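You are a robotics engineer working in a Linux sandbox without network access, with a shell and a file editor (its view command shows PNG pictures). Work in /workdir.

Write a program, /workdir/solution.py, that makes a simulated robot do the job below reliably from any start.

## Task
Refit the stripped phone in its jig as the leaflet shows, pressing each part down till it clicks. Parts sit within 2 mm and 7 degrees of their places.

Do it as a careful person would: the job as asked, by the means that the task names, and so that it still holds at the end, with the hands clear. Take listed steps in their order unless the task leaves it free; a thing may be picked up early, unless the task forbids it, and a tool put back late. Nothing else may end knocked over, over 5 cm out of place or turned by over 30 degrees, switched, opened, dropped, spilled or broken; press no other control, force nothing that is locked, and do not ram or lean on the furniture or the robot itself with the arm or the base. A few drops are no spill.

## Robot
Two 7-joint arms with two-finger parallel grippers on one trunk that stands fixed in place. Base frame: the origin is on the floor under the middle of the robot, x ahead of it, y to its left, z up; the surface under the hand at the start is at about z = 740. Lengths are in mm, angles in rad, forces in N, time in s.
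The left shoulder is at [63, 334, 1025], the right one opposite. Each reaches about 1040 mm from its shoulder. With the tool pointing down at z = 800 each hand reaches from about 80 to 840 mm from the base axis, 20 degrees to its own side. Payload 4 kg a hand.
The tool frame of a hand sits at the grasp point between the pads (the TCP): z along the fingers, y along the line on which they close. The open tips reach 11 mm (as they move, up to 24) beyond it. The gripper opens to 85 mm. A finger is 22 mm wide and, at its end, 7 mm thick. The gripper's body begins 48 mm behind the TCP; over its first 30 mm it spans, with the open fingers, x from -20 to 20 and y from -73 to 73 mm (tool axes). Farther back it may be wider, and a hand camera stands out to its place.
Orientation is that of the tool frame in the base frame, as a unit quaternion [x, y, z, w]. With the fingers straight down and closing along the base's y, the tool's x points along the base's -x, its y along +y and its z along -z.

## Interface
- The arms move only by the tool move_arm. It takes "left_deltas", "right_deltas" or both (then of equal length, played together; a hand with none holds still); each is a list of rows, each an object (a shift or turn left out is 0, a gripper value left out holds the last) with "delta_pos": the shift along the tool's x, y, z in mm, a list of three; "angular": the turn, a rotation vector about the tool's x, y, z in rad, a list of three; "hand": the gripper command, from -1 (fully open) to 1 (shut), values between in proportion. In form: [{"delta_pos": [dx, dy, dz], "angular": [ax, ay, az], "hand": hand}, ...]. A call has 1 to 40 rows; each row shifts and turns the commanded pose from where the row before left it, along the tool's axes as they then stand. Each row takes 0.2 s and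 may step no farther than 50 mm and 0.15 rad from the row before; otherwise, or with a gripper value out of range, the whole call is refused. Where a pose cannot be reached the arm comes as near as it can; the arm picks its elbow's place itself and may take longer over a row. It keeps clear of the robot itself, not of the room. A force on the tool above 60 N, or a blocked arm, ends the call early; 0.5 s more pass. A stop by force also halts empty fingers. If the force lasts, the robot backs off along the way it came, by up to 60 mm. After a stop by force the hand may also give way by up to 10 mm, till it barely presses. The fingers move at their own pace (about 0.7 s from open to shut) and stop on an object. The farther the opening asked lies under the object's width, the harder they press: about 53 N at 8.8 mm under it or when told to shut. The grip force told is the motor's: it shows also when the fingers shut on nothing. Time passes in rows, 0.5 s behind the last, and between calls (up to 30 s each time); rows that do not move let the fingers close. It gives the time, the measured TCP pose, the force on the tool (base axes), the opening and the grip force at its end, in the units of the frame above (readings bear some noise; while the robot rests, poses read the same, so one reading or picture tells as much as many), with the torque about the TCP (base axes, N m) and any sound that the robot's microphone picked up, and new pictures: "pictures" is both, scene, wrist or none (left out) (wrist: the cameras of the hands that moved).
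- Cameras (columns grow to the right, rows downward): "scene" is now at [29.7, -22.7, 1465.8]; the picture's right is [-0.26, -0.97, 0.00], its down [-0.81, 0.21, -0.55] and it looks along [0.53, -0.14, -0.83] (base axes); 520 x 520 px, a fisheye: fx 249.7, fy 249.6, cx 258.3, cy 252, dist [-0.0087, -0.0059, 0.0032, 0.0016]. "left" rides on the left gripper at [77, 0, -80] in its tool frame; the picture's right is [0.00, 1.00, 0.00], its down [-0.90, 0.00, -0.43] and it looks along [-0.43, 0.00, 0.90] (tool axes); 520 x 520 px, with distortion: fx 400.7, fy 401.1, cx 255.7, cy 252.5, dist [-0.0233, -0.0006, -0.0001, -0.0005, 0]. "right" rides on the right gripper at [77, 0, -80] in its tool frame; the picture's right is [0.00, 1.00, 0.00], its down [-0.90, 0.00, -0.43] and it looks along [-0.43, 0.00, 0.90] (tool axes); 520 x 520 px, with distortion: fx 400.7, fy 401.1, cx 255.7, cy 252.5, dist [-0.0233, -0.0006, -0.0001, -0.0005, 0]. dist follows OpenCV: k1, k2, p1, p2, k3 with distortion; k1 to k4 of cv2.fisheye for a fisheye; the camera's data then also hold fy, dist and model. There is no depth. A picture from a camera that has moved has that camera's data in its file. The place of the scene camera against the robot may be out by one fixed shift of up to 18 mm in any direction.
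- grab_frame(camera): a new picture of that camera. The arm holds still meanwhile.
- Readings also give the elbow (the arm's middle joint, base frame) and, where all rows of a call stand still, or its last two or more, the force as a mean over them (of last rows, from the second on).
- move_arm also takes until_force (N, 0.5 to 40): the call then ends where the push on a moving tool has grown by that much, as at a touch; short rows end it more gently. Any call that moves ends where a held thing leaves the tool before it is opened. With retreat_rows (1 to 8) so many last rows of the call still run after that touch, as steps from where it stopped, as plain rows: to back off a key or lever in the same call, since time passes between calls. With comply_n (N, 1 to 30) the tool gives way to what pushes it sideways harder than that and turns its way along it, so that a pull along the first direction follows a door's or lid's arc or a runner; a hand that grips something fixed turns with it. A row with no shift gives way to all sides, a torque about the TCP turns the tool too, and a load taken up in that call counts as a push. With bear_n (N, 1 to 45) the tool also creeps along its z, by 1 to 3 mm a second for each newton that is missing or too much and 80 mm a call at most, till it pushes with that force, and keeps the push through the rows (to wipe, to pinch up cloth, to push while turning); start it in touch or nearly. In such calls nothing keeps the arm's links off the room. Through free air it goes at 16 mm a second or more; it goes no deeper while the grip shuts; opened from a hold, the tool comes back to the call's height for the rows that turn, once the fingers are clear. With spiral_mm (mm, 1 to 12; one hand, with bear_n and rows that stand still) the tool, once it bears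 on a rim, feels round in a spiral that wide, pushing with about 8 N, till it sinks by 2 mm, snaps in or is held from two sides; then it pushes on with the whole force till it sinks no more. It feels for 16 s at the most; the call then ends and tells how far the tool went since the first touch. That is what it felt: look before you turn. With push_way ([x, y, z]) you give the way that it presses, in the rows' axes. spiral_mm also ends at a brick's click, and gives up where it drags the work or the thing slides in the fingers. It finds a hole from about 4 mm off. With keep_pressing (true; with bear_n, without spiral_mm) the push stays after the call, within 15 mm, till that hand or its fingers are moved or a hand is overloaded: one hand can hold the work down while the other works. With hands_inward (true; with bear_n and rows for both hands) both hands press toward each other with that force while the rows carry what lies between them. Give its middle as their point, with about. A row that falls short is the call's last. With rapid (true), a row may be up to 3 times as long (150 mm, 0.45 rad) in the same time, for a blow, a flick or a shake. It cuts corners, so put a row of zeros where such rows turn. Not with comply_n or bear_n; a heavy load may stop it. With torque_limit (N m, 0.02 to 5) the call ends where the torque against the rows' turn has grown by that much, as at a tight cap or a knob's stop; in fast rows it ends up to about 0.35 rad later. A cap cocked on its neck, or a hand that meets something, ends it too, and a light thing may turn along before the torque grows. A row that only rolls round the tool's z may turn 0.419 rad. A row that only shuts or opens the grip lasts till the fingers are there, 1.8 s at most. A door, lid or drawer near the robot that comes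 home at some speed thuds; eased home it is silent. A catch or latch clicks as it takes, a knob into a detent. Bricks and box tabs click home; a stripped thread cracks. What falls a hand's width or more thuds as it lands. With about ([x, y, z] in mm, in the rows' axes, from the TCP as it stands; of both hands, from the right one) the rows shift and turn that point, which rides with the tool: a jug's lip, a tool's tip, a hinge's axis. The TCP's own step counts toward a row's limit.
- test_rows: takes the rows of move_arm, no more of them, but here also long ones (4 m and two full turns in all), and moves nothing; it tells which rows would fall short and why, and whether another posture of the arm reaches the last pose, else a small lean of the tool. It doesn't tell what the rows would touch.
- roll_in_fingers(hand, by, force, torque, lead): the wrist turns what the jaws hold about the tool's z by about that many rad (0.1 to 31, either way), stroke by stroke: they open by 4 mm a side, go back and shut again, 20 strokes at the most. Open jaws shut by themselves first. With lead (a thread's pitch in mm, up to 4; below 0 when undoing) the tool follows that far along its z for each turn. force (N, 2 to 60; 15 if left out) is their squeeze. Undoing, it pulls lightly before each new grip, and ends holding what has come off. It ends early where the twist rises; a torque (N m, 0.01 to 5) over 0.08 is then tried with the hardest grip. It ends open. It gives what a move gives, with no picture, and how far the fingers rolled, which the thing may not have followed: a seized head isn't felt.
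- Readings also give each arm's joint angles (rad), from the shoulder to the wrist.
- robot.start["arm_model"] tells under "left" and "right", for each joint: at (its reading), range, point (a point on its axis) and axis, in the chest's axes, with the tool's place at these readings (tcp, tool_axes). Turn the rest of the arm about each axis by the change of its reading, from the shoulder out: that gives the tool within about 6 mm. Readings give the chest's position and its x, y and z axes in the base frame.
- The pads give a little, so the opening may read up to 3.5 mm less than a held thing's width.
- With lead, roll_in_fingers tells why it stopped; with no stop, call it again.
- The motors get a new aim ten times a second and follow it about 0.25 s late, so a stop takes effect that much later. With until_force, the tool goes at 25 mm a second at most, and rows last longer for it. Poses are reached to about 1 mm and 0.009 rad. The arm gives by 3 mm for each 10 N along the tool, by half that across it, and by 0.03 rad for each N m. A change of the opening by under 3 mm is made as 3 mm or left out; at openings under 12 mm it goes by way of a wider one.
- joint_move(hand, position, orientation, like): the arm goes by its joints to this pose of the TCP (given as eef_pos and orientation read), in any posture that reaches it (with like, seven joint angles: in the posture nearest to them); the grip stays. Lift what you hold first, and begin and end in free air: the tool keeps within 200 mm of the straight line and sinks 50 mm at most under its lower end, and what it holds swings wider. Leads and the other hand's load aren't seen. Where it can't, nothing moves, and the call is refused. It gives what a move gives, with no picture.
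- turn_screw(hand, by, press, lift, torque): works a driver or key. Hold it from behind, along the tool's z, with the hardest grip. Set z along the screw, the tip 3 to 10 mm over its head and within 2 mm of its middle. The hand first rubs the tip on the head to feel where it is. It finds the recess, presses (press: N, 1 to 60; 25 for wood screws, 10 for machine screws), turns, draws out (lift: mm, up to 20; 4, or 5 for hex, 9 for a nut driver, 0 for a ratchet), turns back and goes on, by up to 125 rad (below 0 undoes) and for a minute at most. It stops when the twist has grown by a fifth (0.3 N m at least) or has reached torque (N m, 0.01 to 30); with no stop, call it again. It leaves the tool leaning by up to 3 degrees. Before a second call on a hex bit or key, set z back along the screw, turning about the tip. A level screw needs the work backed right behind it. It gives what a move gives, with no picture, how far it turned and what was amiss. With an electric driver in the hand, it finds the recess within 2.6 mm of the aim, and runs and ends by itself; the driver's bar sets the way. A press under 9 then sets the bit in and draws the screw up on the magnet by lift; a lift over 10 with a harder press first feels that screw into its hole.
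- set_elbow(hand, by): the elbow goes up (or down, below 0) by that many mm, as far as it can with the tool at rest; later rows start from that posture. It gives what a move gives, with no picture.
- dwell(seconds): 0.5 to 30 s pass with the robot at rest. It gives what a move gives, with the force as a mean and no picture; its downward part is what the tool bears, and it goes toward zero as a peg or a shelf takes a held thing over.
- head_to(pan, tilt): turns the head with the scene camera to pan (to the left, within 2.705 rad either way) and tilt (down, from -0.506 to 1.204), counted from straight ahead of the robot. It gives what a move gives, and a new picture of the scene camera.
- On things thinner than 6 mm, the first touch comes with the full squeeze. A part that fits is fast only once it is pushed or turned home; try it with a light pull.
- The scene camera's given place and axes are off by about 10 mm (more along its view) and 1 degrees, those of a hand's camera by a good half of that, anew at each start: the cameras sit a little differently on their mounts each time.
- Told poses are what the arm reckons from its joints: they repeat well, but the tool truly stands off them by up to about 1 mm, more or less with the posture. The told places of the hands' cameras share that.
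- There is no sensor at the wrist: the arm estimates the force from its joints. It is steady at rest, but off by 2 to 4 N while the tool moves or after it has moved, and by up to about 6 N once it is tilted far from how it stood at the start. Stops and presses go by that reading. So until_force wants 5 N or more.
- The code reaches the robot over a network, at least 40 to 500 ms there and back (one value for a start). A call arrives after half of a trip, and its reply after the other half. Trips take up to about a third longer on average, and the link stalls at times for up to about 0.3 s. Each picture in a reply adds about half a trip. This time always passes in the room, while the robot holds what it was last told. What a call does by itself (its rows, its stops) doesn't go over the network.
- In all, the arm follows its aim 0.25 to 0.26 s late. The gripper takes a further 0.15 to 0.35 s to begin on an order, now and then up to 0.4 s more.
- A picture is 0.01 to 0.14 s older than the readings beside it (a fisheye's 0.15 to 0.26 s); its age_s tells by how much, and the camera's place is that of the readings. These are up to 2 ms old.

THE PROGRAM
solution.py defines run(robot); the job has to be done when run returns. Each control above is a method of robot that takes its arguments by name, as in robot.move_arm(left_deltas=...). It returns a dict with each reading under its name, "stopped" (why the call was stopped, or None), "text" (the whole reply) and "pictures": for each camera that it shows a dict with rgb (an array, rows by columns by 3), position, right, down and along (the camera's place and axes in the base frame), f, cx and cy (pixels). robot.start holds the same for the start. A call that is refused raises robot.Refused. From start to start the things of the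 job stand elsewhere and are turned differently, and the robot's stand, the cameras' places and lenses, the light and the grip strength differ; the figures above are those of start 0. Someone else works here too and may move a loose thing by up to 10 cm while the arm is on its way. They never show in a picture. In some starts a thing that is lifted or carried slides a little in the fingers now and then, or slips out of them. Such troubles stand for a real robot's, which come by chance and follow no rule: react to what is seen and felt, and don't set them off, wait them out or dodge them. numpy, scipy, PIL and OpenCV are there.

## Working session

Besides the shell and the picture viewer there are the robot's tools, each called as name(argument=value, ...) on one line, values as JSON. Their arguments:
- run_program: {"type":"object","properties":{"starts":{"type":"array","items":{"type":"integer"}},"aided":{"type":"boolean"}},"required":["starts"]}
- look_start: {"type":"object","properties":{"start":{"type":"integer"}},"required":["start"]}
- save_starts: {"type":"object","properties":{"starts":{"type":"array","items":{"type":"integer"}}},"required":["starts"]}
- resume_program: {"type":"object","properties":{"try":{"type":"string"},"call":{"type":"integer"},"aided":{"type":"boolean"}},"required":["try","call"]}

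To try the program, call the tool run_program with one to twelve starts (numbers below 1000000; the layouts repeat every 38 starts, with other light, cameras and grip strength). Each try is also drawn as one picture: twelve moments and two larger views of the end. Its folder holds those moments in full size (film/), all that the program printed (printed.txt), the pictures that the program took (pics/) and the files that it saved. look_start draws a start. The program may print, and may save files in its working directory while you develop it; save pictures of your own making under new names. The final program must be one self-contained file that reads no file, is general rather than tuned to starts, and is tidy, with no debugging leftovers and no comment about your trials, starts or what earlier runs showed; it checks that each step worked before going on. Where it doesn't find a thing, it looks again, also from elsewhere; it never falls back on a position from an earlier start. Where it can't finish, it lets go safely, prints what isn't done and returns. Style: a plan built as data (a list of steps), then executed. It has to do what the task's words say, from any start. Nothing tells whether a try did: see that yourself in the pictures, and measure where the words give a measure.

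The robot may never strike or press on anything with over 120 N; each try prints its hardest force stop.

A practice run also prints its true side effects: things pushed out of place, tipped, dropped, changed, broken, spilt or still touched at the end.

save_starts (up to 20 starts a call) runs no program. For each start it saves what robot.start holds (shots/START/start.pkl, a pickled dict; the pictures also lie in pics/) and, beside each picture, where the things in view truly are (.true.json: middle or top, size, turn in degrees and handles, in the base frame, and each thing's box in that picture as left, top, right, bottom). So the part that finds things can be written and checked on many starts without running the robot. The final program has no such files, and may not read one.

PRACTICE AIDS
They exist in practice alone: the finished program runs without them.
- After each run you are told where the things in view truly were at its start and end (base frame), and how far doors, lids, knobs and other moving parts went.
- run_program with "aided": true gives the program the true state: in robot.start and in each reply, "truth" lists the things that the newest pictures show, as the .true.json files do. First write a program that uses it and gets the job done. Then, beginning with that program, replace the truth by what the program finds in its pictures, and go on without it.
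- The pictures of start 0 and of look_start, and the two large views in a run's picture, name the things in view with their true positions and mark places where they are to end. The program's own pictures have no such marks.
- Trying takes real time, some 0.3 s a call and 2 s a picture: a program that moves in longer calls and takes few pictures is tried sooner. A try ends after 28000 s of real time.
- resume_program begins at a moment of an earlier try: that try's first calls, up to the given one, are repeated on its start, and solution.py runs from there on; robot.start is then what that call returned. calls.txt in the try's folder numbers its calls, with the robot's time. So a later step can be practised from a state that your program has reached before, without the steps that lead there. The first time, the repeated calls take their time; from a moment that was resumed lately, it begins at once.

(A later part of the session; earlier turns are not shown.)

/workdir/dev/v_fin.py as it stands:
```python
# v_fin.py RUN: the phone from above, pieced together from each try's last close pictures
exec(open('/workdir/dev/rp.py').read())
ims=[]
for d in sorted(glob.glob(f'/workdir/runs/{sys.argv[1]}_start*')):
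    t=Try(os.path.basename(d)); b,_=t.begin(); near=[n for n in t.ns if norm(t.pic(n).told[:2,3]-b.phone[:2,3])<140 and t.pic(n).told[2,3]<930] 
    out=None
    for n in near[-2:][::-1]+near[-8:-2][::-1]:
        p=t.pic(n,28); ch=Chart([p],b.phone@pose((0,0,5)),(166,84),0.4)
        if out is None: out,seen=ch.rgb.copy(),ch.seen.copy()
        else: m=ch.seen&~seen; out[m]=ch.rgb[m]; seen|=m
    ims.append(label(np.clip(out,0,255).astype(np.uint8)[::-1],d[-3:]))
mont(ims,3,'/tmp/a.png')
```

View /tmp/a.png

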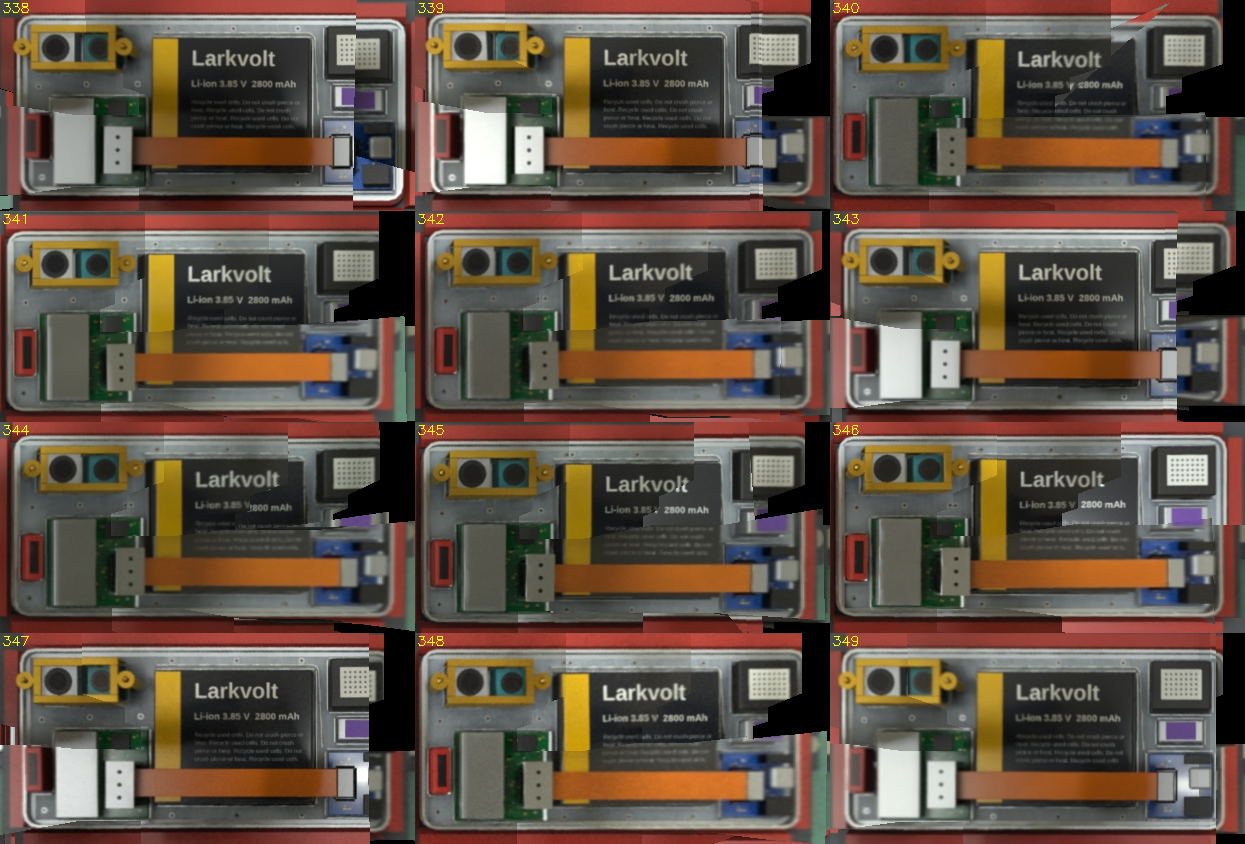

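run_program(starts=[350,351,352,353,354,355,357,358,360,361,362,365])

```text
start 350: the program ran to its end; ended at 858 s after 530 calls; force stops 0; side effects: none; picture: runs/048_start350/film.png
truly, at the start (base frame, mm): large camera middle [587.0, 195.0, 755.0], turned -103.0 degrees; small camera middle [590.0, 453.0, 743.0], turned 88.0 degrees; earpiece middle [635.0, 287.0, 747.0], turned -68.0 degrees; camera clamp middle [552.0, 311.0, 755.0], turned -103.0 degrees; main board middle [713.0, 121.0, 742.0], turned 134.0 degrees; plug guard middle [532.0, -12.0, 743.0], turned -17.0 degrees; buzzer motor middle [711.0, -36.0, 742.0], turned 62.0 degrees; charging board middle [625.0, -155.0, 747.0], turned 74.0 degrees; speaker box middle [514.0, -286.0, 755.0], turned -86.0 degrees; flat battery pack middle [580.0, -186.0, 754.0], turned -86.0 degrees; ribbon link middle [649.0, -211.0, 754.0], turned -86.0 degrees; grey module board middle [547.0, 266.0, 746.0], turned -103.0 degrees; beige module board middle [564.0, -218.0, 746.0], turned -86.0 degrees; stripped phone middle [626.0, 45.0, 762.0], turned -90.0 degrees; refit leaflet middle [878.0, 117.0, 873.0], turned -86.0 degrees
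truly, at the end (base frame, mm): large camera middle [648.0, 105.0, 764.0], turned -90.0 degrees; small camera middle [648.0, 88.0, 763.0], turned 90.0 degrees; earpiece middle [613.0, 116.0, 763.0], turned -90.0 degrees; camera clamp middle [648.0, 98.0, 765.0], turned -90.0 degrees; main board middle [611.0, 91.0, 762.0], turned -90.0 degrees; plug guard middle [607.0, 79.0, 764.0], turned -89.0 degrees; buzzer motor middle [629.0, -15.0, 763.0], turned 90.0 degrees; charging board middle [607.0, -15.0, 762.0], turned -92.0 degrees; speaker box middle [647.0, -15.0, 763.0], turned -90.0 degrees; flat battery pack middle [626.0, 36.0, 763.0], turned -90.0 degrees; ribbon link middle [607.0, 35.0, 764.0], turned -90.0 degrees; grey module board middle [547.0, 266.0, 746.0], turned -103.0 degrees; beige module board middle [564.0, -218.0, 746.0], turned -86.0 degrees; stripped phone middle [626.0, 45.0, 762.0], turned -90.0 degrees
small camera: clicked home
large camera: clicked home
buzzer: clicked home
earpiece: clicked home
main board: clicked home
camera clamp: clicked home
speaker: clicked home
charging board: clicked home
battery: the right arm: stopped in row 11 (right hand): the held thing left the tool; the commanded pose is now the measured one
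battery: clicked home
ribbon: clicked home
plug guard: clicked home

start 351: the program ran to its end; ended at 1044 s after 526 calls; force stops 0; side effects: none; picture: runs/048_start351/film.png
truly, at the start (base frame, mm): large camera middle [796.0, 285.0, 755.0], turned -70.0 degrees; small camera middle [445.0, 27.0, 743.0], turned 7.0 degrees; earpiece middle [533.0, -3.0, 742.0], turned 23.0 degrees; camera clamp middle [704.0, 363.0, 755.0], turned -70.0 degrees; main board middle [522.0, 388.0, 742.0], turned 8.0 degrees; plug guard middle [555.0, 191.0, 743.0], turned 135.0 degrees; buzzer motor middle [773.0, -16.0, 742.0], turned -151.0 degrees; charging board middle [702.0, -91.0, 747.0], turned 79.0 degrees; speaker box middle [621.0, -276.0, 755.0], turned -64.0 degrees; flat battery pack middle [644.0, -158.0, 754.0], turned -64.0 degrees; ribbon link middle [717.0, -155.0, 754.0], turned -64.0 degrees; stripped phone middle [626.0, 45.0, 762.0], turned -90.0 degrees; grey module board middle [724.0, 323.0, 746.0], turned -70.0 degrees; beige module board middle [641.0, -193.0, 746.0], turned -64.0 degrees
truly, at the end (base frame, mm): large camera middle [648.0, 105.0, 764.0], turned -1.0 degrees; small camera middle [648.0, 88.0, 763.0], turned 0.0 degrees; earpiece middle [613.0, 116.0, 763.0], turned 90.0 degrees; camera clamp middle [648.0, 97.0, 765.0], turned -90.0 degrees; main board middle [611.0, 90.0, 762.0], turned -90.0 degrees; plug guard middle [607.0, 79.0, 764.0], turned 90.0 degrees; buzzer motor middle [629.0, -15.0, 763.0], turned -91.0 degrees; charging board middle [607.0, -15.0, 762.0], turned -91.0 degrees; speaker box middle [648.0, -15.0, 763.0], turned -90.0 degrees; flat battery pack middle [626.0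, 36.0, 763.0], turned -90.0 degrees; ribbon link middle [607.0, 35.0, 764.0], turned -90.0 degrees; beige module board middle [641.0, -193.0, 746.0], turned -64.0 degrees; grey module board middle [724.0, 323.0, 746.0], turned -70.0 degrees; stripped phone middle [626.0, 45.0, 762.0], turned -90.0 degrees
small camera: clicked home
large camera: clicked home
buzzer: clicked home
earpiece: clicked home
main board: clicked home
camera clamp: clicked home
speaker: clicked home
charging board: clicked home
battery: clicked home
ribbon: clicked home
plug guard: clicked home

start 352: the program ran to its end; ended at 1621 s after 1012 calls; force stops 0; side effects: none; picture: runs/048_start352/film.png
truly, at the start (base frame, mm): large camera middle [594.0, 186.0, 755.0], turned -91.0 degrees; small camera middle [722.0, 147.0, 743.0], turned 116.0 degrees; earpiece middle [561.0, 347.0, 742.0], turned 82.0 degrees; camera clamp middle [537.0, 293.0, 755.0], turned -91.0 degrees; main board middle [467.0, 233.0, 747.0], turned 119.0 degrees; plug guard middle [439.0, 31.0, 743.0], turned -80.0 degrees; buzzer motor middle [406.0, -199.0, 742.0], turned -74.0 degrees; charging board middle [514.0, -39.0, 742.0], turned 78.0 degrees; speaker box middle [607.0, -301.0, 755.0], turned -87.0 degrees; flat battery pack middle [675.0, -202.0, 754.0], turned -87.0 degrees; ribbon link middle [744.0, -228.0, 754.0], turned -87.0 degrees; grey module board middle [541.0, 248.0, 746.0], turned -91.0 degrees; stripped phone middle [626.0, -5.0, 762.0], turned -90.0 degrees; beige module board middle [659.0, -233.0, 746.0], turned -87.0 degrees
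truly, at the end (base frame, mm): large camera middle [648.0, 56.0, 764.0], turned -90.0 degrees; small camera middle [648.0, 39.0, 763.0], turned 90.0 degrees; earpiece middle [613.0, 66.0, 763.0], turned 90.0 degrees; camera clamp middle [648.0, 48.0, 765.0], turned -90.0 degrees; main board middle [611.0, 41.0, 762.0], turned -89.0 degrees; buzzer motor middle [629.0, -65.0, 763.0], turned -90.0 degrees; charging board middle [607.0, -65.0, 762.0], turned -91.0 degrees; flat battery pack middle [626.0, -14.0, 763.0], turned -90.0 degrees; ribbon link middle [608.0, -15.0, 764.0], turned -89.0 degrees; grey module board middle [541.0, 248.0, 746.0], turned -91.0 degrees; beige module board middle [659.0, -233.0, 746.0], turned -87.0 degrees; stripped phone middle [626.0, -5.0, 762.0], turned -90.0 degrees
small camera: clicked home
large camera: clicked home
buzzer: clicked home
earpiece: clicked home
main board: clicked home
camera clamp: clicked home
speaker: clicked home
charging board: clicked home
battery: clicked home
ribbon: clicked home
plug guard: clicked home

start 353: the program ran to its end; ended at 1098 s after 559 calls; force stops 0; side effects: none; picture: runs/048_start353/film.png
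truly, at the start (base frame, mm): large camera middle [570.0, 142.0, 755.0], turned -113.0 degrees; small camera middle [505.0, 30.0, 743.0], turned -5.0 degrees; earpiece middle [494.0, 218.0, 747.0], turned 38.0 degrees; camera clamp middle [556.0, 262.0, 755.0], turned -113.0 degrees; main board middle [474.0, -20.0, 742.0], turned -129.0 degrees; plug guard middle [490.0, 160.0, 748.0], turned -131.0 degrees; buzzer motor middle [709.0, 15.0, 742.0], turned 51.0 degrees; charging board middle [707.0, -156.0, 742.0], turned -31.0 degrees; speaker box middle [612.0, -394.0, 755.0], turned -89.0 degrees; flat battery pack middle [683.0, -297.0, 754.0], turned -89.0 degrees; ribbon link middle [751.0, -326.0, 754.0], turned -89.0 degrees; grey module board middle [543.0, 219.0, 746.0], turned -113.0 degrees; beige module board middle [666.0, -327.0, 746.0], turned -89.0 degrees; stripped phone middle [626.0, -55.0, 762.0], turned -90.0 degrees
truly, at the end (base frame, mm): large camera middle [648.0, 5.0, 764.0], turned -91.0 degrees; small camera middle [648.0, -12.0, 763.0], turned 0.0 degrees; earpiece middle [613.0, 16.0, 763.0], turned 91.0 degrees; camera clamp middle [648.0, -3.0, 765.0], turned -90.0 degrees; main board middle [611.0, -9.0, 762.0], turned -90.0 degrees; plug guard middle [607.0, -21.0, 764.0], turned -91.0 degrees; buzzer motor middle [629.0, -115.0, 763.0], turned 90.0 degrees; charging board middle [607.0, -115.0, 762.0], turned -89.0 degrees; speaker box middle [648.0, -115.0, 763.0], turned -89.0 degrees; flat battery pack middle [626.0, -64.0, 763.0], turned -90.0 degrees; ribbon link middle [608.0, -65.0, 764.0], turned -90.0 degrees; grey module board middle [543.0, 219.0, 746.0], turned -113.0 degrees; beige module board middle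 [666.0, -327.0, 746.0], turned -89.0 degrees; stripped phone middle [626.0, -55.0, 762.0], turned -90.0 degrees
small camera: clicked home
large camera: clicked home
buzzer: it does not sit in the fingers as it should
buzzer: clicked home
earpiece: clicked home
main board: clicked home
camera clamp: clicked home
speaker: clicked home
charging board: clicked home
battery: clicked home
ribbon: clicked home
plug guard: clicked home

start 354: the program ran to its end; ended at 897 s after 505 calls; force stops 0; side effects: none; picture: runs/048_start354/film.png
truly, at the start (base frame, mm): large camera middle [571.0, 194.0, 755.0], turned -117.0 degrees; small camera middle [723.0, 156.0, 743.0], turned 59.0 degrees; earpiece middle [544.0, 203.0, 747.0], turned -176.0 degrees; camera clamp middle [566.0, 315.0, 755.0], turned -117.0 degrees; main board middle [719.0, 73.0, 742.0], turned 85.0 degrees; plug guard middle [534.0, 9.0, 743.0], turned -104.0 degrees; buzzer motor middle [697.0, -177.0, 742.0], turned -91.0 degrees; charging board middle [532.0, -289.0, 747.0], turned -103.0 degrees; speaker box middle [498.0, -336.0, 755.0], turned -77.0 degrees; flat battery pack middle [548.0, -228.0, 754.0], turned -77.0 degrees; ribbon link middle [620.0, -242.0, 754.0], turned -77.0 degrees; beige module board middle [537.0, -261.0, 746.0], turned -77.0 degrees; grey module board middle [549.0, 273.0, 746.0], turned -117.0 degrees; stripped phone middle [626.0, -5.0, 762.0], turned -90.0 degrees
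truly, at the end (base frame, mm): large camera middle [648.0, 55.0, 764.0], turned -90.0 degrees; small camera middle [648.0, 38.0, 763.0], turned 90.0 degrees; earpiece middle [613.0, 66.0, 763.0], turned -90.0 degrees; camera clamp middle [648.0, 47.0, 765.0], turned -90.0 degrees; main board middle [611.0, 41.0, 762.0], turned -90.0 degrees; plug guard middle [607.0, 29.0, 764.0], turned -90.0 degrees; buzzer motor middle [629.0, -65.0, 763.0], turned -90.0 degrees; flat battery pack middle [626.0, -14.0, 763.0], turned -90.0 degrees; ribbon link middle [607.0, -15.0, 764.0], turned -90.0 degrees; beige module board middle [537.0, -261.0, 746.0], turned -77.0 degrees; grey module board middle [549.0, 273.0, 746.0], turned -117.0 degrees; stripped phone middle [626.0, -5.0, 762.0], turned -90.0 degrees
small camera: clicked home
large camera: clicked home
buzzer: clicked home
earpiece: clicked home
main board: clicked home
camera clamp: clicked home
speaker: clicked home
charging board: clicked home
battery: clicked home
ribbon: clicked home
plug guard: clicked home

start 355: the program ran to its end; ended at 1105 s after 593 calls; force stops 0; side effects: none; picture: runs/048_start355/film.png
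truly, at the start (base frame, mm): small camera middle [594.0, 425.0, 743.0], turned -27.0 degrees; earpiece middle [898.0, 316.0, 742.0], turned -51.0 degrees; main board middle [553.0, 112.0, 742.0], turned 126.0 degrees; plug guard middle [709.0, 390.0, 743.0], turned 60.0 degrees; buzzer motor middle [661.0, -284.0, 747.0], turned -25.0 degrees; charging board middle [667.0, -236.0, 747.0], turned 136.0 degrees; speaker box middle [543.0, -331.0, 755.0], turned -83.0 degrees; flat battery pack middle [604.0, -229.0, 754.0], turned -83.0 degrees; ribbon link middle [674.0, -251.0, 754.0], turned -83.0 degrees; beige module board middle [590.0, -260.0, 746.0], turned -83.0 degrees
truly, at the end (base frame, mm): large camera middle [698.0, 55.0, 764.0], turned -90.0 degrees; small camera middle [698.0, 38.0, 763.0], turned 0.0 degrees; earpiece middle [663.0, 66.0, 763.0], turned -90.0 degrees; camera clamp middle [698.0, 47.0, 765.0], turned -90.0 degrees; main board middle [661.0, 41.0, 762.0], turned -90.0 degrees; plug guard middle [657.0, 29.0, 764.0], turned 90.0 degrees; buzzer motor middle [679.0, -65.0, 763.0], turned -90.0 degrees; charging board middle [657.0, -65.0, 762.0], turned -91.0 degrees; flat battery pack middle [676.0, -14.0, 763.0], turned -90.0 degrees; ribbon link middle [657.0, -15.0, 764.0], turned -90.0 degrees; beige module board middle [590.0, -260.0, 746.0], turned -83.0 degrees; grey module board middle [706.0, 206.0, 746.0], turned -102.0 degrees
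small camera: clicked home
large camera: clicked home
buzzer: clicked home
earpiece: clicked home
main board: the left arm: stopped in row 4 (left hand): the held thing left the tool; the commanded pose is now the measured one
main board: clicked home
camera clamp: clicked home
speaker: clicked home
ribbon: the right arm: stopped in row 13 (right hand): the held thing left the tool; the commanded pose is now the measured one
charging board: clicked home
battery: clicked home
ribbon: clicked home
plug guard: clicked home

start 357: the program ran to its end; ended at 1202 s after 647 calls; force stops 1, the hardest at 60 N; side effects: none; picture: runs/048_start357/film.png
truly, at the start (base frame, mm): large camera middle [693.0, 120.0, 755.0], turned -92.0 degrees; small camera middle [720.0, 209.0, 748.0], turned 43.0 degrees; earpiece middle [849.0, -115.0, 742.0], turned 36.0 degrees; camera clamp middle [637.0, 227.0, 755.0], turned -92.0 degrees; main board middle [732.0, 254.0, 746.0], turned 67.0 degrees; plug guard middle [792.0, 13.0, 743.0], turned 5.0 degrees; buzzer motor middle [658.0, -463.0, 747.0], turned -98.0 degrees; charging board middle [610.0, -383.0, 747.0], turned -71.0 degrees; speaker box middle [630.0, -433.0, 755.0], turned -100.0 degrees; flat battery pack middle [718.0, -351.0, 754.0], turned -100.0 degrees; ribbon link middle [779.0, -392.0, 754.0], turned -100.0 degrees; beige module board middle [695.0, -378.0, 746.0], turned -100.0 degrees; grey module board middle [640.0, 182.0, 746.0], turned -92.0 degrees; stripped phone middle [726.0, -105.0, 762.0], turned -90.0 degrees
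truly, at the end (base frame, mm): camera clamp middle [748.0, -53.0, 765.0], turned -90.0 degrees; flat battery pack middle [726.0, -114.0, 763.0], turned -90.0 degrees; ribbon link middle [707.0, -115.0, 764.0], turned -90.0 degrees; grey module board middle [640.0, 182.0, 746.0], turned -92.0 degrees; beige module board middle [695.0, -378.0, 746.0], turned -100.0 degrees; stripped phone middle [726.0, -105.0, 762.0], turned -90.0 degrees
small camera: clicked home
large camera: clicked home
buzzer: clicked home
earpiece: clicked home
main board: clicked home
camera clamp: the part is not in the fingers
camera clamp: clicked home
speaker: clicked home
charging board: clicked home
battery: clicked home
ribbon: clicked home
plug guard: clicked home

start 358: the program ran to its end; ended at 1064 s after 555 calls; force stops 0; side effects: none; picture: runs/048_start358/film.png
truly, at the start (base frame, mm): large camera middle [642.0, 163.0, 755.0], turned -86.0 degrees; small camera middle [643.0, 60.0, 745.0], turned -119.0 degrees; earpiece middle [687.0, 80.0, 742.0], turned 13.0 degrees; camera clamp middle [574.0, 263.0, 755.0], turned -86.0 degrees; main board middle [716.0, -78.0, 742.0], turned 154.0 degrees; plug guard middle [513.0, -16.0, 743.0], turned 155.0 degrees; buzzer motor middle [565.0, 75.0, 742.0], turned 126.0 degrees; charging board middle [482.0, -123.0, 742.0], turned -179.0 degrees; speaker box middle [475.0, -370.0, 755.0], turned -102.0 degrees; flat battery pack middle [567.0, -293.0, 754.0], turned -102.0 degrees; ribbon link middle [626.0, -336.0, 754.0], turned -102.0 degrees; beige module board middle [543.0, -318.0, 746.0], turned -102.0 degrees; grey module board middle [583.0, 218.0, 746.0], turned -86.0 degrees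; stripped phone middle [626.0, -55.0, 762.0], turned -90.0 degrees
truly, at the end (base frame, mm): large camera middle [648.0, 5.0, 764.0], turned -90.0 degrees; small camera middle [648.0, -12.0, 763.0], turned -91.0 degrees; earpiece middle [613.0, 16.0, 763.0], turned 90.0 degrees; camera clamp middle [648.0, -3.0, 765.0], turned -90.0 degrees; main board middle [611.0, -9.0, 762.0], turned -90.0 degrees; buzzer motor middle [629.0, -115.0, 763.0], turned 90.0 degrees; flat battery pack middle [626.0, -64.0, 763.0], turned -90.0 degrees; ribbon link middle [607.0, -65.0, 764.0], turned -90.0 degrees; beige module board middle [543.0, -318.0, 746.0], turned -102.0 degrees; grey module board middle [583.0, 218.0, 746.0], turned -86.0 degrees; stripped phone middle [626.0, -55.0, 762.0], turned -90.0 degrees
small camera: clicked home
large camera: clicked home
buzzer: clicked home
earpiece: clicked home
main board: clicked home
camera clamp: clicked home
speaker: clicked home
charging board: clicked home
battery: clicked home
ribbon: clicked home
plug guard: clicked home

start 360: the program ran to its end; ended at 1116 s after 631 calls; force stops 0; side effects: none; picture: runs/048_start360/film.png
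truly, at the start (base frame, mm): large camera middle [648.0, 91.0, 755.0], turned -118.0 degrees; small camera middle [535.0, -131.0, 743.0], turned -96.0 degrees; earpiece middle [684.0, 357.0, 742.0], turned -98.0 degrees; camera clamp middle [644.0, 212.0, 755.0], turned -118.0 degrees; main board middle [481.0, -73.0, 742.0], turned 166.0 degrees; plug guard middle [772.0, 349.0, 743.0], turned -19.0 degrees; buzzer motor middle [581.0, -294.0, 747.0], turned 85.0 degrees; charging board middle [704.0, -88.0, 742.0], turned 45.0 degrees; speaker box middle [450.0, -345.0, 755.0], turned -94.0 degrees; flat battery pack middle [529.0, -255.0, 754.0], turned -94.0 degrees; ribbon link middle [594.0, -290.0, 754.0], turned -94.0 degrees; grey module board middle [627.0, 170.0, 746.0], turned -118.0 degrees; beige module board middle [509.0, -284.0, 746.0], turned -94.0 degrees; stripped phone middle [626.0, -55.0, 762.0], turned -90.0 degrees
truly, at the end (base frame, mm): large camera middle [648.0, 5.0, 764.0], turned -89.0 degrees; small camera middle [648.0, -12.0, 763.0], turned -90.0 degrees; earpiece middle [613.0, 16.0, 763.0], turned -90.0 degrees; camera clamp middle [648.0, -3.0, 765.0], turned -90.0 degrees; main board middle [611.0, -10.0, 762.0], turned -90.0 degrees; plug guard middle [607.0, -21.0, 764.0], turned -90.0 degrees; buzzer motor middle [629.0, -115.0, 763.0], turned 90.0 degrees; charging board middle [607.0, -115.0, 762.0], turned -90.0 degrees; speaker box middle [648.0, -115.0, 763.0], turned -90.0 degrees; flat battery pack middle [626.0, -64.0, 763.0], turned -90.0 degrees; ribbon link middle [607.0, -65.0, 764.0], turned -90.0 degrees; beige module board middle [509.0, -284.0, 746.0], turned -94.0 degrees; grey module board middle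 [627.0, 170.0, 746.0], turned -118.0 degrees; stripped phone middle [626.0, -55.0, 762.0], turned -90.0 degrees
small camera: clicked home
large camera: clicked home
buzzer: clicked home
earpiece: clicked home
main board: the right arm: stopped in row 4 (right hand): the held thing left the tool; the commanded pose is now the measured one
main board: the left arm: stopped in row 15 (left hand): the held thing left the tool; the commanded pose is now the measured one
main board: it does not click
main board: the left arm: stopped in row 3 (left hand): the held thing left the tool; the commanded pose is now the measured one
main board: clicked home
camera clamp: clicked home
speaker: clicked home
charging board: clicked home
battery: clicked home
ribbon: clicked home
plug guard: clicked home

start 361: the program ran to its end; ended at 1066 s after 572 calls; force stops 0; side effects: none; picture: runs/048_start361/film.png
truly, at the start (base frame, mm): large camera middle [510.0, 149.0, 755.0], turned -120.0 degrees; small camera middle [388.0, 235.0, 743.0], turned -116.0 degrees; earpiece middle [709.0, 19.0, 742.0], turned -118.0 degrees; camera clamp middle [509.0, 270.0, 755.0], turned -120.0 degrees; main board middle [568.0, 175.0, 746.0], turned 158.0 degrees; plug guard middle [738.0, 52.0, 743.0], turned -118.0 degrees; buzzer motor middle [649.0, -318.0, 747.0], turned 38.0 degrees; charging board middle [540.0, -145.0, 752.0], turned -118.0 degrees; speaker box middle [550.0, -286.0, 755.0], turned -93.0 degrees; flat battery pack middle [627.0, -195.0, 754.0], turned -93.0 degrees; ribbon link middle [693.0, -228.0, 754.0], turned -93.0 degrees; beige module board middle [608.0, -224.0, 746.0], turned -93.0 degrees; grey module board middle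 [492.0, 228.0, 746.0], turned -120.0 degrees; stripped phone middle [626.0, -5.0, 762.0], turned -90.0 degrees
truly, at the end (base frame, mm): large camera middle [648.0, 55.0, 764.0], turned -88.0 degrees; small camera middle [648.0, 38.0, 763.0], turned 180.0 degrees; earpiece middle [613.0, 66.0, 763.0], turned -90.0 degrees; camera clamp middle [648.0, 47.0, 765.0], turned -90.0 degrees; main board middle [611.0, 40.0, 762.0], turned -90.0 degrees; plug guard middle [607.0, 29.0, 764.0], turned -90.0 degrees; buzzer motor middle [629.0, -65.0, 763.0], turned 89.0 degrees; charging board middle [607.0, -65.0, 762.0], turned -90.0 degrees; speaker box middle [648.0, -65.0, 763.0], turned -90.0 degrees; flat battery pack middle [626.0, -14.0, 763.0], turned -90.0 degrees; ribbon link middle [607.0, -15.0, 764.0], turned -90.0 degrees; grey module board middle [492.0, 228.0, 746.0], turned -119.0 degrees; beige module board middle [608.0, -224.0, 746.0], turned -93.0 degrees; stripped phone middle [626.0, -5.0, 762.0], turned -90.0 degrees
small camera: clicked home
large camera: clicked home
buzzer: clicked home
earpiece: clicked home
main board: clicked home
camera clamp: clicked home
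speaker: clicked home
charging board: clicked home
battery: clicked home
ribbon: clicked home
plug guard: clicked home

start 362: the program ran to its end; ended at 1049 s after 557 calls; force stops 0; side effects: none; picture: runs/048_start362/film.png
truly, at the start (base frame, mm): large camera middle [686.0, 213.0, 755.0], turned -86.0 degrees; small camera middle [855.0, 333.0, 743.0], turned 151.0 degrees; earpiece middle [510.0, 224.0, 742.0], turned -155.0 degrees; camera clamp middle [619.0, 314.0, 755.0], turned -86.0 degrees; main board middle [867.0, 258.0, 742.0], turned -12.0 degrees; plug guard middle [462.0, 366.0, 743.0], turned 153.0 degrees; buzzer motor middle [565.0, -80.0, 747.0], turned -7.0 degrees; charging board middle [559.0, -326.0, 742.0], turned 49.0 degrees; speaker box middle [457.0, -217.0, 755.0], turned -99.0 degrees; flat battery pack middle [544.0, -134.0, 754.0], turned -99.0 degrees; ribbon link middle [605.0, -175.0, 754.0], turned -99.0 degrees; beige module board middle [521.0, -161.0, 746.0], turned -99.0 degrees; grey module board middle [627.0, 269.0, 746.0], turned -86.0 degrees; stripped phone middle [626.0, 45.0, 762.0], turned -90.0 degrees; refit leaflet middle [853.0, -74.0, 873.0], turned -70.0 degrees
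truly, at the end (base frame, mm): large camera middle [648.0, 105.0, 764.0], turned -90.0 degrees; small camera middle [648.0, 88.0, 763.0], turned 90.0 degrees; earpiece middle [613.0, 116.0, 763.0], turned -90.0 degrees; camera clamp middle [648.0, 98.0, 765.0], turned -90.0 degrees; main board middle [611.0, 91.0, 762.0], turned -90.0 degrees; plug guard middle [607.0, 79.0, 764.0], turned 90.0 degrees; buzzer motor middle [629.0, -15.0, 763.0], turned -88.0 degrees; charging board middle [607.0, -15.0, 762.0], turned -89.0 degrees; speaker box middle [648.0, -15.0, 763.0], turned -90.0 degrees; flat battery pack middle [626.0, 36.0, 763.0], turned -90.0 degrees; ribbon link middle [607.0, 35.0, 764.0], turned -90.0 degrees; beige module board middle [521.0, -161.0, 746.0], turned -99.0 degrees; grey module board middle [627.0, 269.0, 746.0], turned -86.0 degrees; stripped phone middle [626.0, 45.0, 762.0], turned -90.0 degrees
small camera: clicked home
large camera: clicked home
buzzer: clicked home
earpiece: clicked home
main board: clicked home
camera clamp: clicked home
speaker: the right arm: stopped in row 5 (right hand): the held thing left the tool; the commanded pose is now the measured one
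speaker: clicked home
charging board: clicked home
battery: clicked home
ribbon: clicked home
plug guard: clicked home

start 365: the program ran to its end; ended at 1078 s after 605 calls; force stops 0; side effects: none; picture: runs/048_start365/film.png
truly, at the start (base frame, mm): large camera middle [686.0, 172.0, 755.0], turned -89.0 degrees; small camera middle [729.0, 0.0, 743.0], turned -73.0 degrees; earpiece middle [436.0, 259.0, 742.0], turned -46.0 degrees; camera clamp middle [624.0, 276.0, 755.0], turned -89.0 degrees; main board middle [539.0, 410.0, 742.0], turned -10.0 degrees; plug guard middle [509.0, 207.0, 743.0], turned -115.0 degrees; buzzer motor middle [738.0, -195.0, 742.0], turned -113.0 degrees; charging board middle [616.0, -304.0, 747.0], turned -133.0 degrees; speaker box middle [531.0, -296.0, 755.0], turned -105.0 degrees; flat battery pack middle [626.0, -222.0, 754.0], turned -105.0 degrees; ribbon link middle [683.0, -268.0, 754.0], turned -105.0 degrees; beige module board middle [601.0, -247.0, 746.0], turned -105.0 degrees; grey module board middle [630.0, 231.0, 746.0], turned -89.0 degrees; stripped phone middle [626.0, -5.0, 762.0], turned -90.0 degrees
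truly, at the end (base frame, mm): large camera middle [648.0, 56.0, 764.0], turned -90.0 degrees; small camera middle [648.0, 39.0, 763.0], turned 1.0 degrees; earpiece middle [613.0, 66.0, 763.0], turned -92.0 degrees; camera clamp middle [648.0, 48.0, 765.0], turned -90.0 degrees; main board middle [611.0, 41.0, 762.0], turned -90.0 degrees; plug guard middle [607.0, 30.0, 764.0], turned -90.0 degrees; buzzer motor middle [629.0, -64.0, 763.0], turned -90.0 degrees; charging board middle [607.0, -64.0, 762.0], turned -90.0 degrees; speaker box middle [648.0, -64.0, 763.0], turned -91.0 degrees; flat battery pack middle [626.0, -13.0, 763.0], turned -90.0 degrees; ribbon link middle [607.0, -14.0, 764.0], turned -90.0 degrees; beige module board middle [601.0, -247.0, 746.0], turned -105.0 degrees; grey module board middle [630.0, 231.0, 746.0], turned -89.0 degrees; stripped phone middle [626.0, -4.0, 762.0], turned -90.0 degrees
small camera: clicked home
large camera: clicked home
buzzer: clicked home
earpiece: clicked home
main board: clicked home
camera clamp: clicked home
speaker: clicked home
charging board: clicked home
battery: clicked home
ribbon: clicked home
plug guard: clicked home
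```

```bash
cd /workdir && cmp solution.py dev/solution_v9.py && echo same && python3 dev/v_fin.py 048; ls; ls -d */048* 2>/dev/null | head -20
```

```text
same
dev
pics
runs
shots
solution.py
start0
runs/048_start350
runs/048_start351
runs/048_start352
runs/048_start353
runs/048_start354
runs/048_start355
runs/048_start357
runs/048_start358
runs/048_start360
runs/048_start361
runs/048_start362
runs/048_start365
```

View /tmp/a.png

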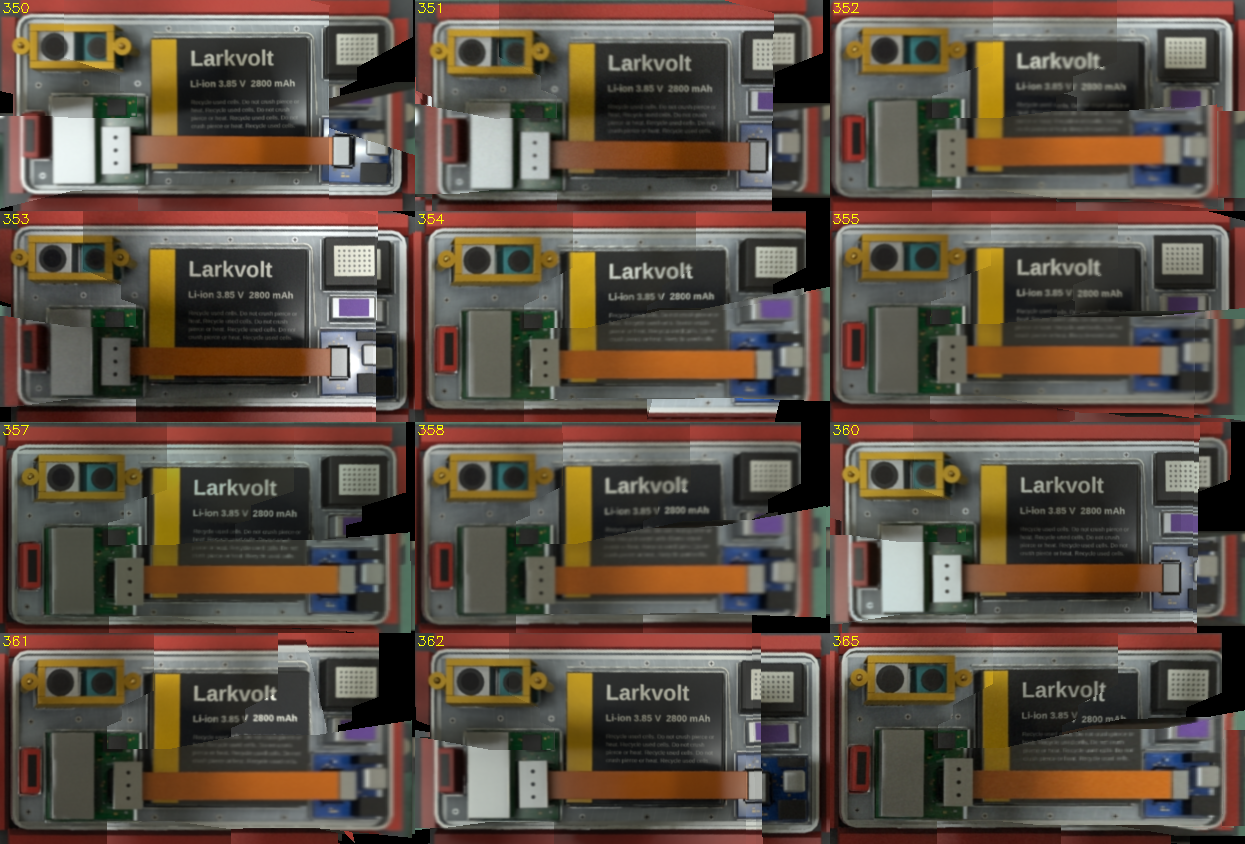

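```bash
cd /workdir && ls runs/048_start357; cat runs/048_start357/printed.txt | head -60; grep -n -i -E "force|stop" runs/048_start357/calls.txt | cut -c1-260 | head -40
```

```text
cal.pkl
calls.txt
film
film.png
pics
printed.txt
solution.py
small camera: clicked home
large camera: clicked home
buzzer: clicked home
earpiece: clicked home
main board: clicked home
camera clamp: the part is not in the fingers
camera clamp: clicked home
speaker: clicked home
charging board: clicked home
battery: clicked home
ribbon: clicked home
plug guard: clicked home
```

```bash
cd /workdir && wc -l runs/048_start357/calls.txt; head -5 runs/048_start357/calls.txt | cut -c1-300; awk '{print NF}' runs/048_start357/calls.txt | sort -n | uniq -c; ls runs/048_start357/film; ls runs/048_start357/pics | head -80 | tr '\n' ' '; grep -n "open(\|pickle\|cal.pkl" solution.py
```

```text
647 runs/048_start357/calls.txt
1 8.5 s joint_move
2 16.3 s joint_move
3 17.2 s move_arm
4 18.4 s move_arm
5 20.5 s joint_move
    647 4
00_0s.png
01_44s.png
02_84s.png
03_142s.png
04_203s.png
05_282s.png
06_395s.png
07_545s.png
08_754s.png
09_880s.png
10_1038s.png
11_1202s.png
000_left.json 000_left.png 000_right.json 000_right.png 000_scene.json 000_scene.png 008_right.json 008_right.png 011_right.json 011_right.png 013_right.json 013_right.png 015_right.json 015_right.png 018_right.json 018_right.png 020_right.json 020_right.png 023_right.json 023_right.png 025_right.json 025_right.png 028_right.json 028_right.png 034_left.json 034_left.png 037_left.json 037_left.png 039_left.json 039_left.png 041_left.json 041_left.png 044_left.json 044_left.png 046_left.json 046_left.png 049_left.json 049_left.png 051_left.json 051_left.png 054_left.json 054_left.png 058_left.json 058_left.png 060_left.json 060_left.png 062_left.json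 062_left.png 067_right.json 067_right.png 070_right.json 070_right.png 072_right.json 072_right.png 079_left.json 079_left.png 082_left.json 082_left.png 106_left.json 106_left.png 108_left.json 108_left.png 115_right.json 115_right.png 117_right.json 117_right.png 131_right.json 131_right.png 135_right.json 135_right.png 145_right.json 145_right.png 147_right.json 147_right.png 166_right.json 166_right.png 169_right.json 169_right.png 180_right.json 180_right.png 
```

View /workdir/runs/048_start357/film.png

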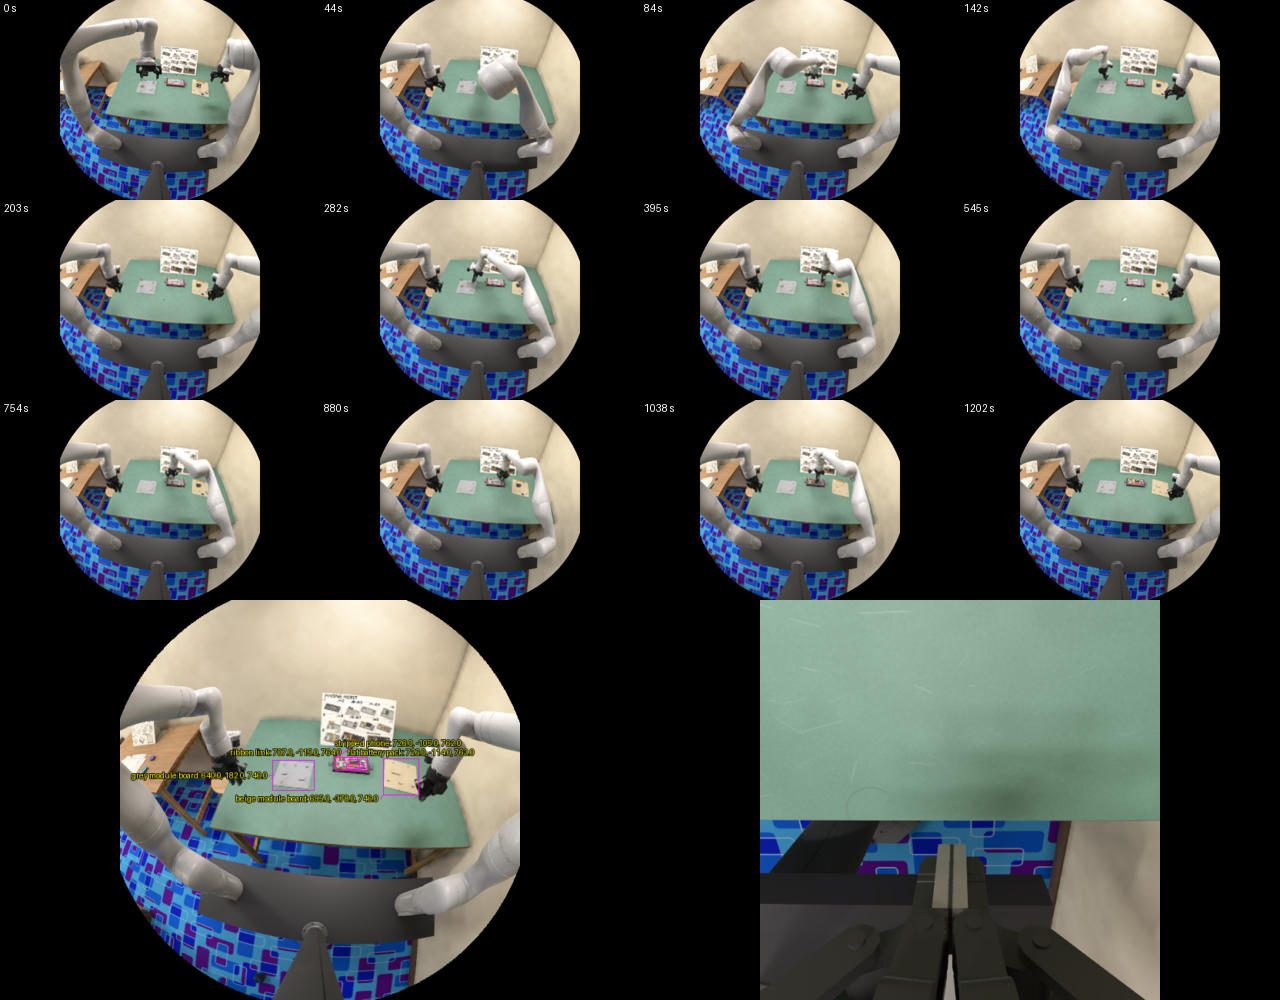

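```bash
cd /workdir && grep -ln "cal.pkl" dev/*.py; ls -la --time-style=full-iso runs/048_start357/cal.pkl runs/048_start357/printed.txt; cmp runs/048_start357/solution.py solution.py && echo "run used the final file"; grep -n -E "^\s*(import|from) " solution.py; grep -n -E "open\(|imread|imwrite|np\.load|np\.save|truth|pickle" solution.py || echo "no file access, no truth"
```

```text
dev/rp.py
-rw-r--r-- 1 agent agent 741 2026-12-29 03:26:43.821251494 +0000 runs/048_start357/cal.pkl
-rw-r--r-- 1 agent agent 314 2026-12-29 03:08:11.553374674 +0000 runs/048_start357/printed.txt
run used the final file
11:import math
12:from collections import namedtuple
13:from functools import cached_property, lru_cache
14:from itertools import pairwise, product
16:import cv2
17:import numpy as np
18:from scipy.spatial.transform import Rotation
no file access, no truth
```

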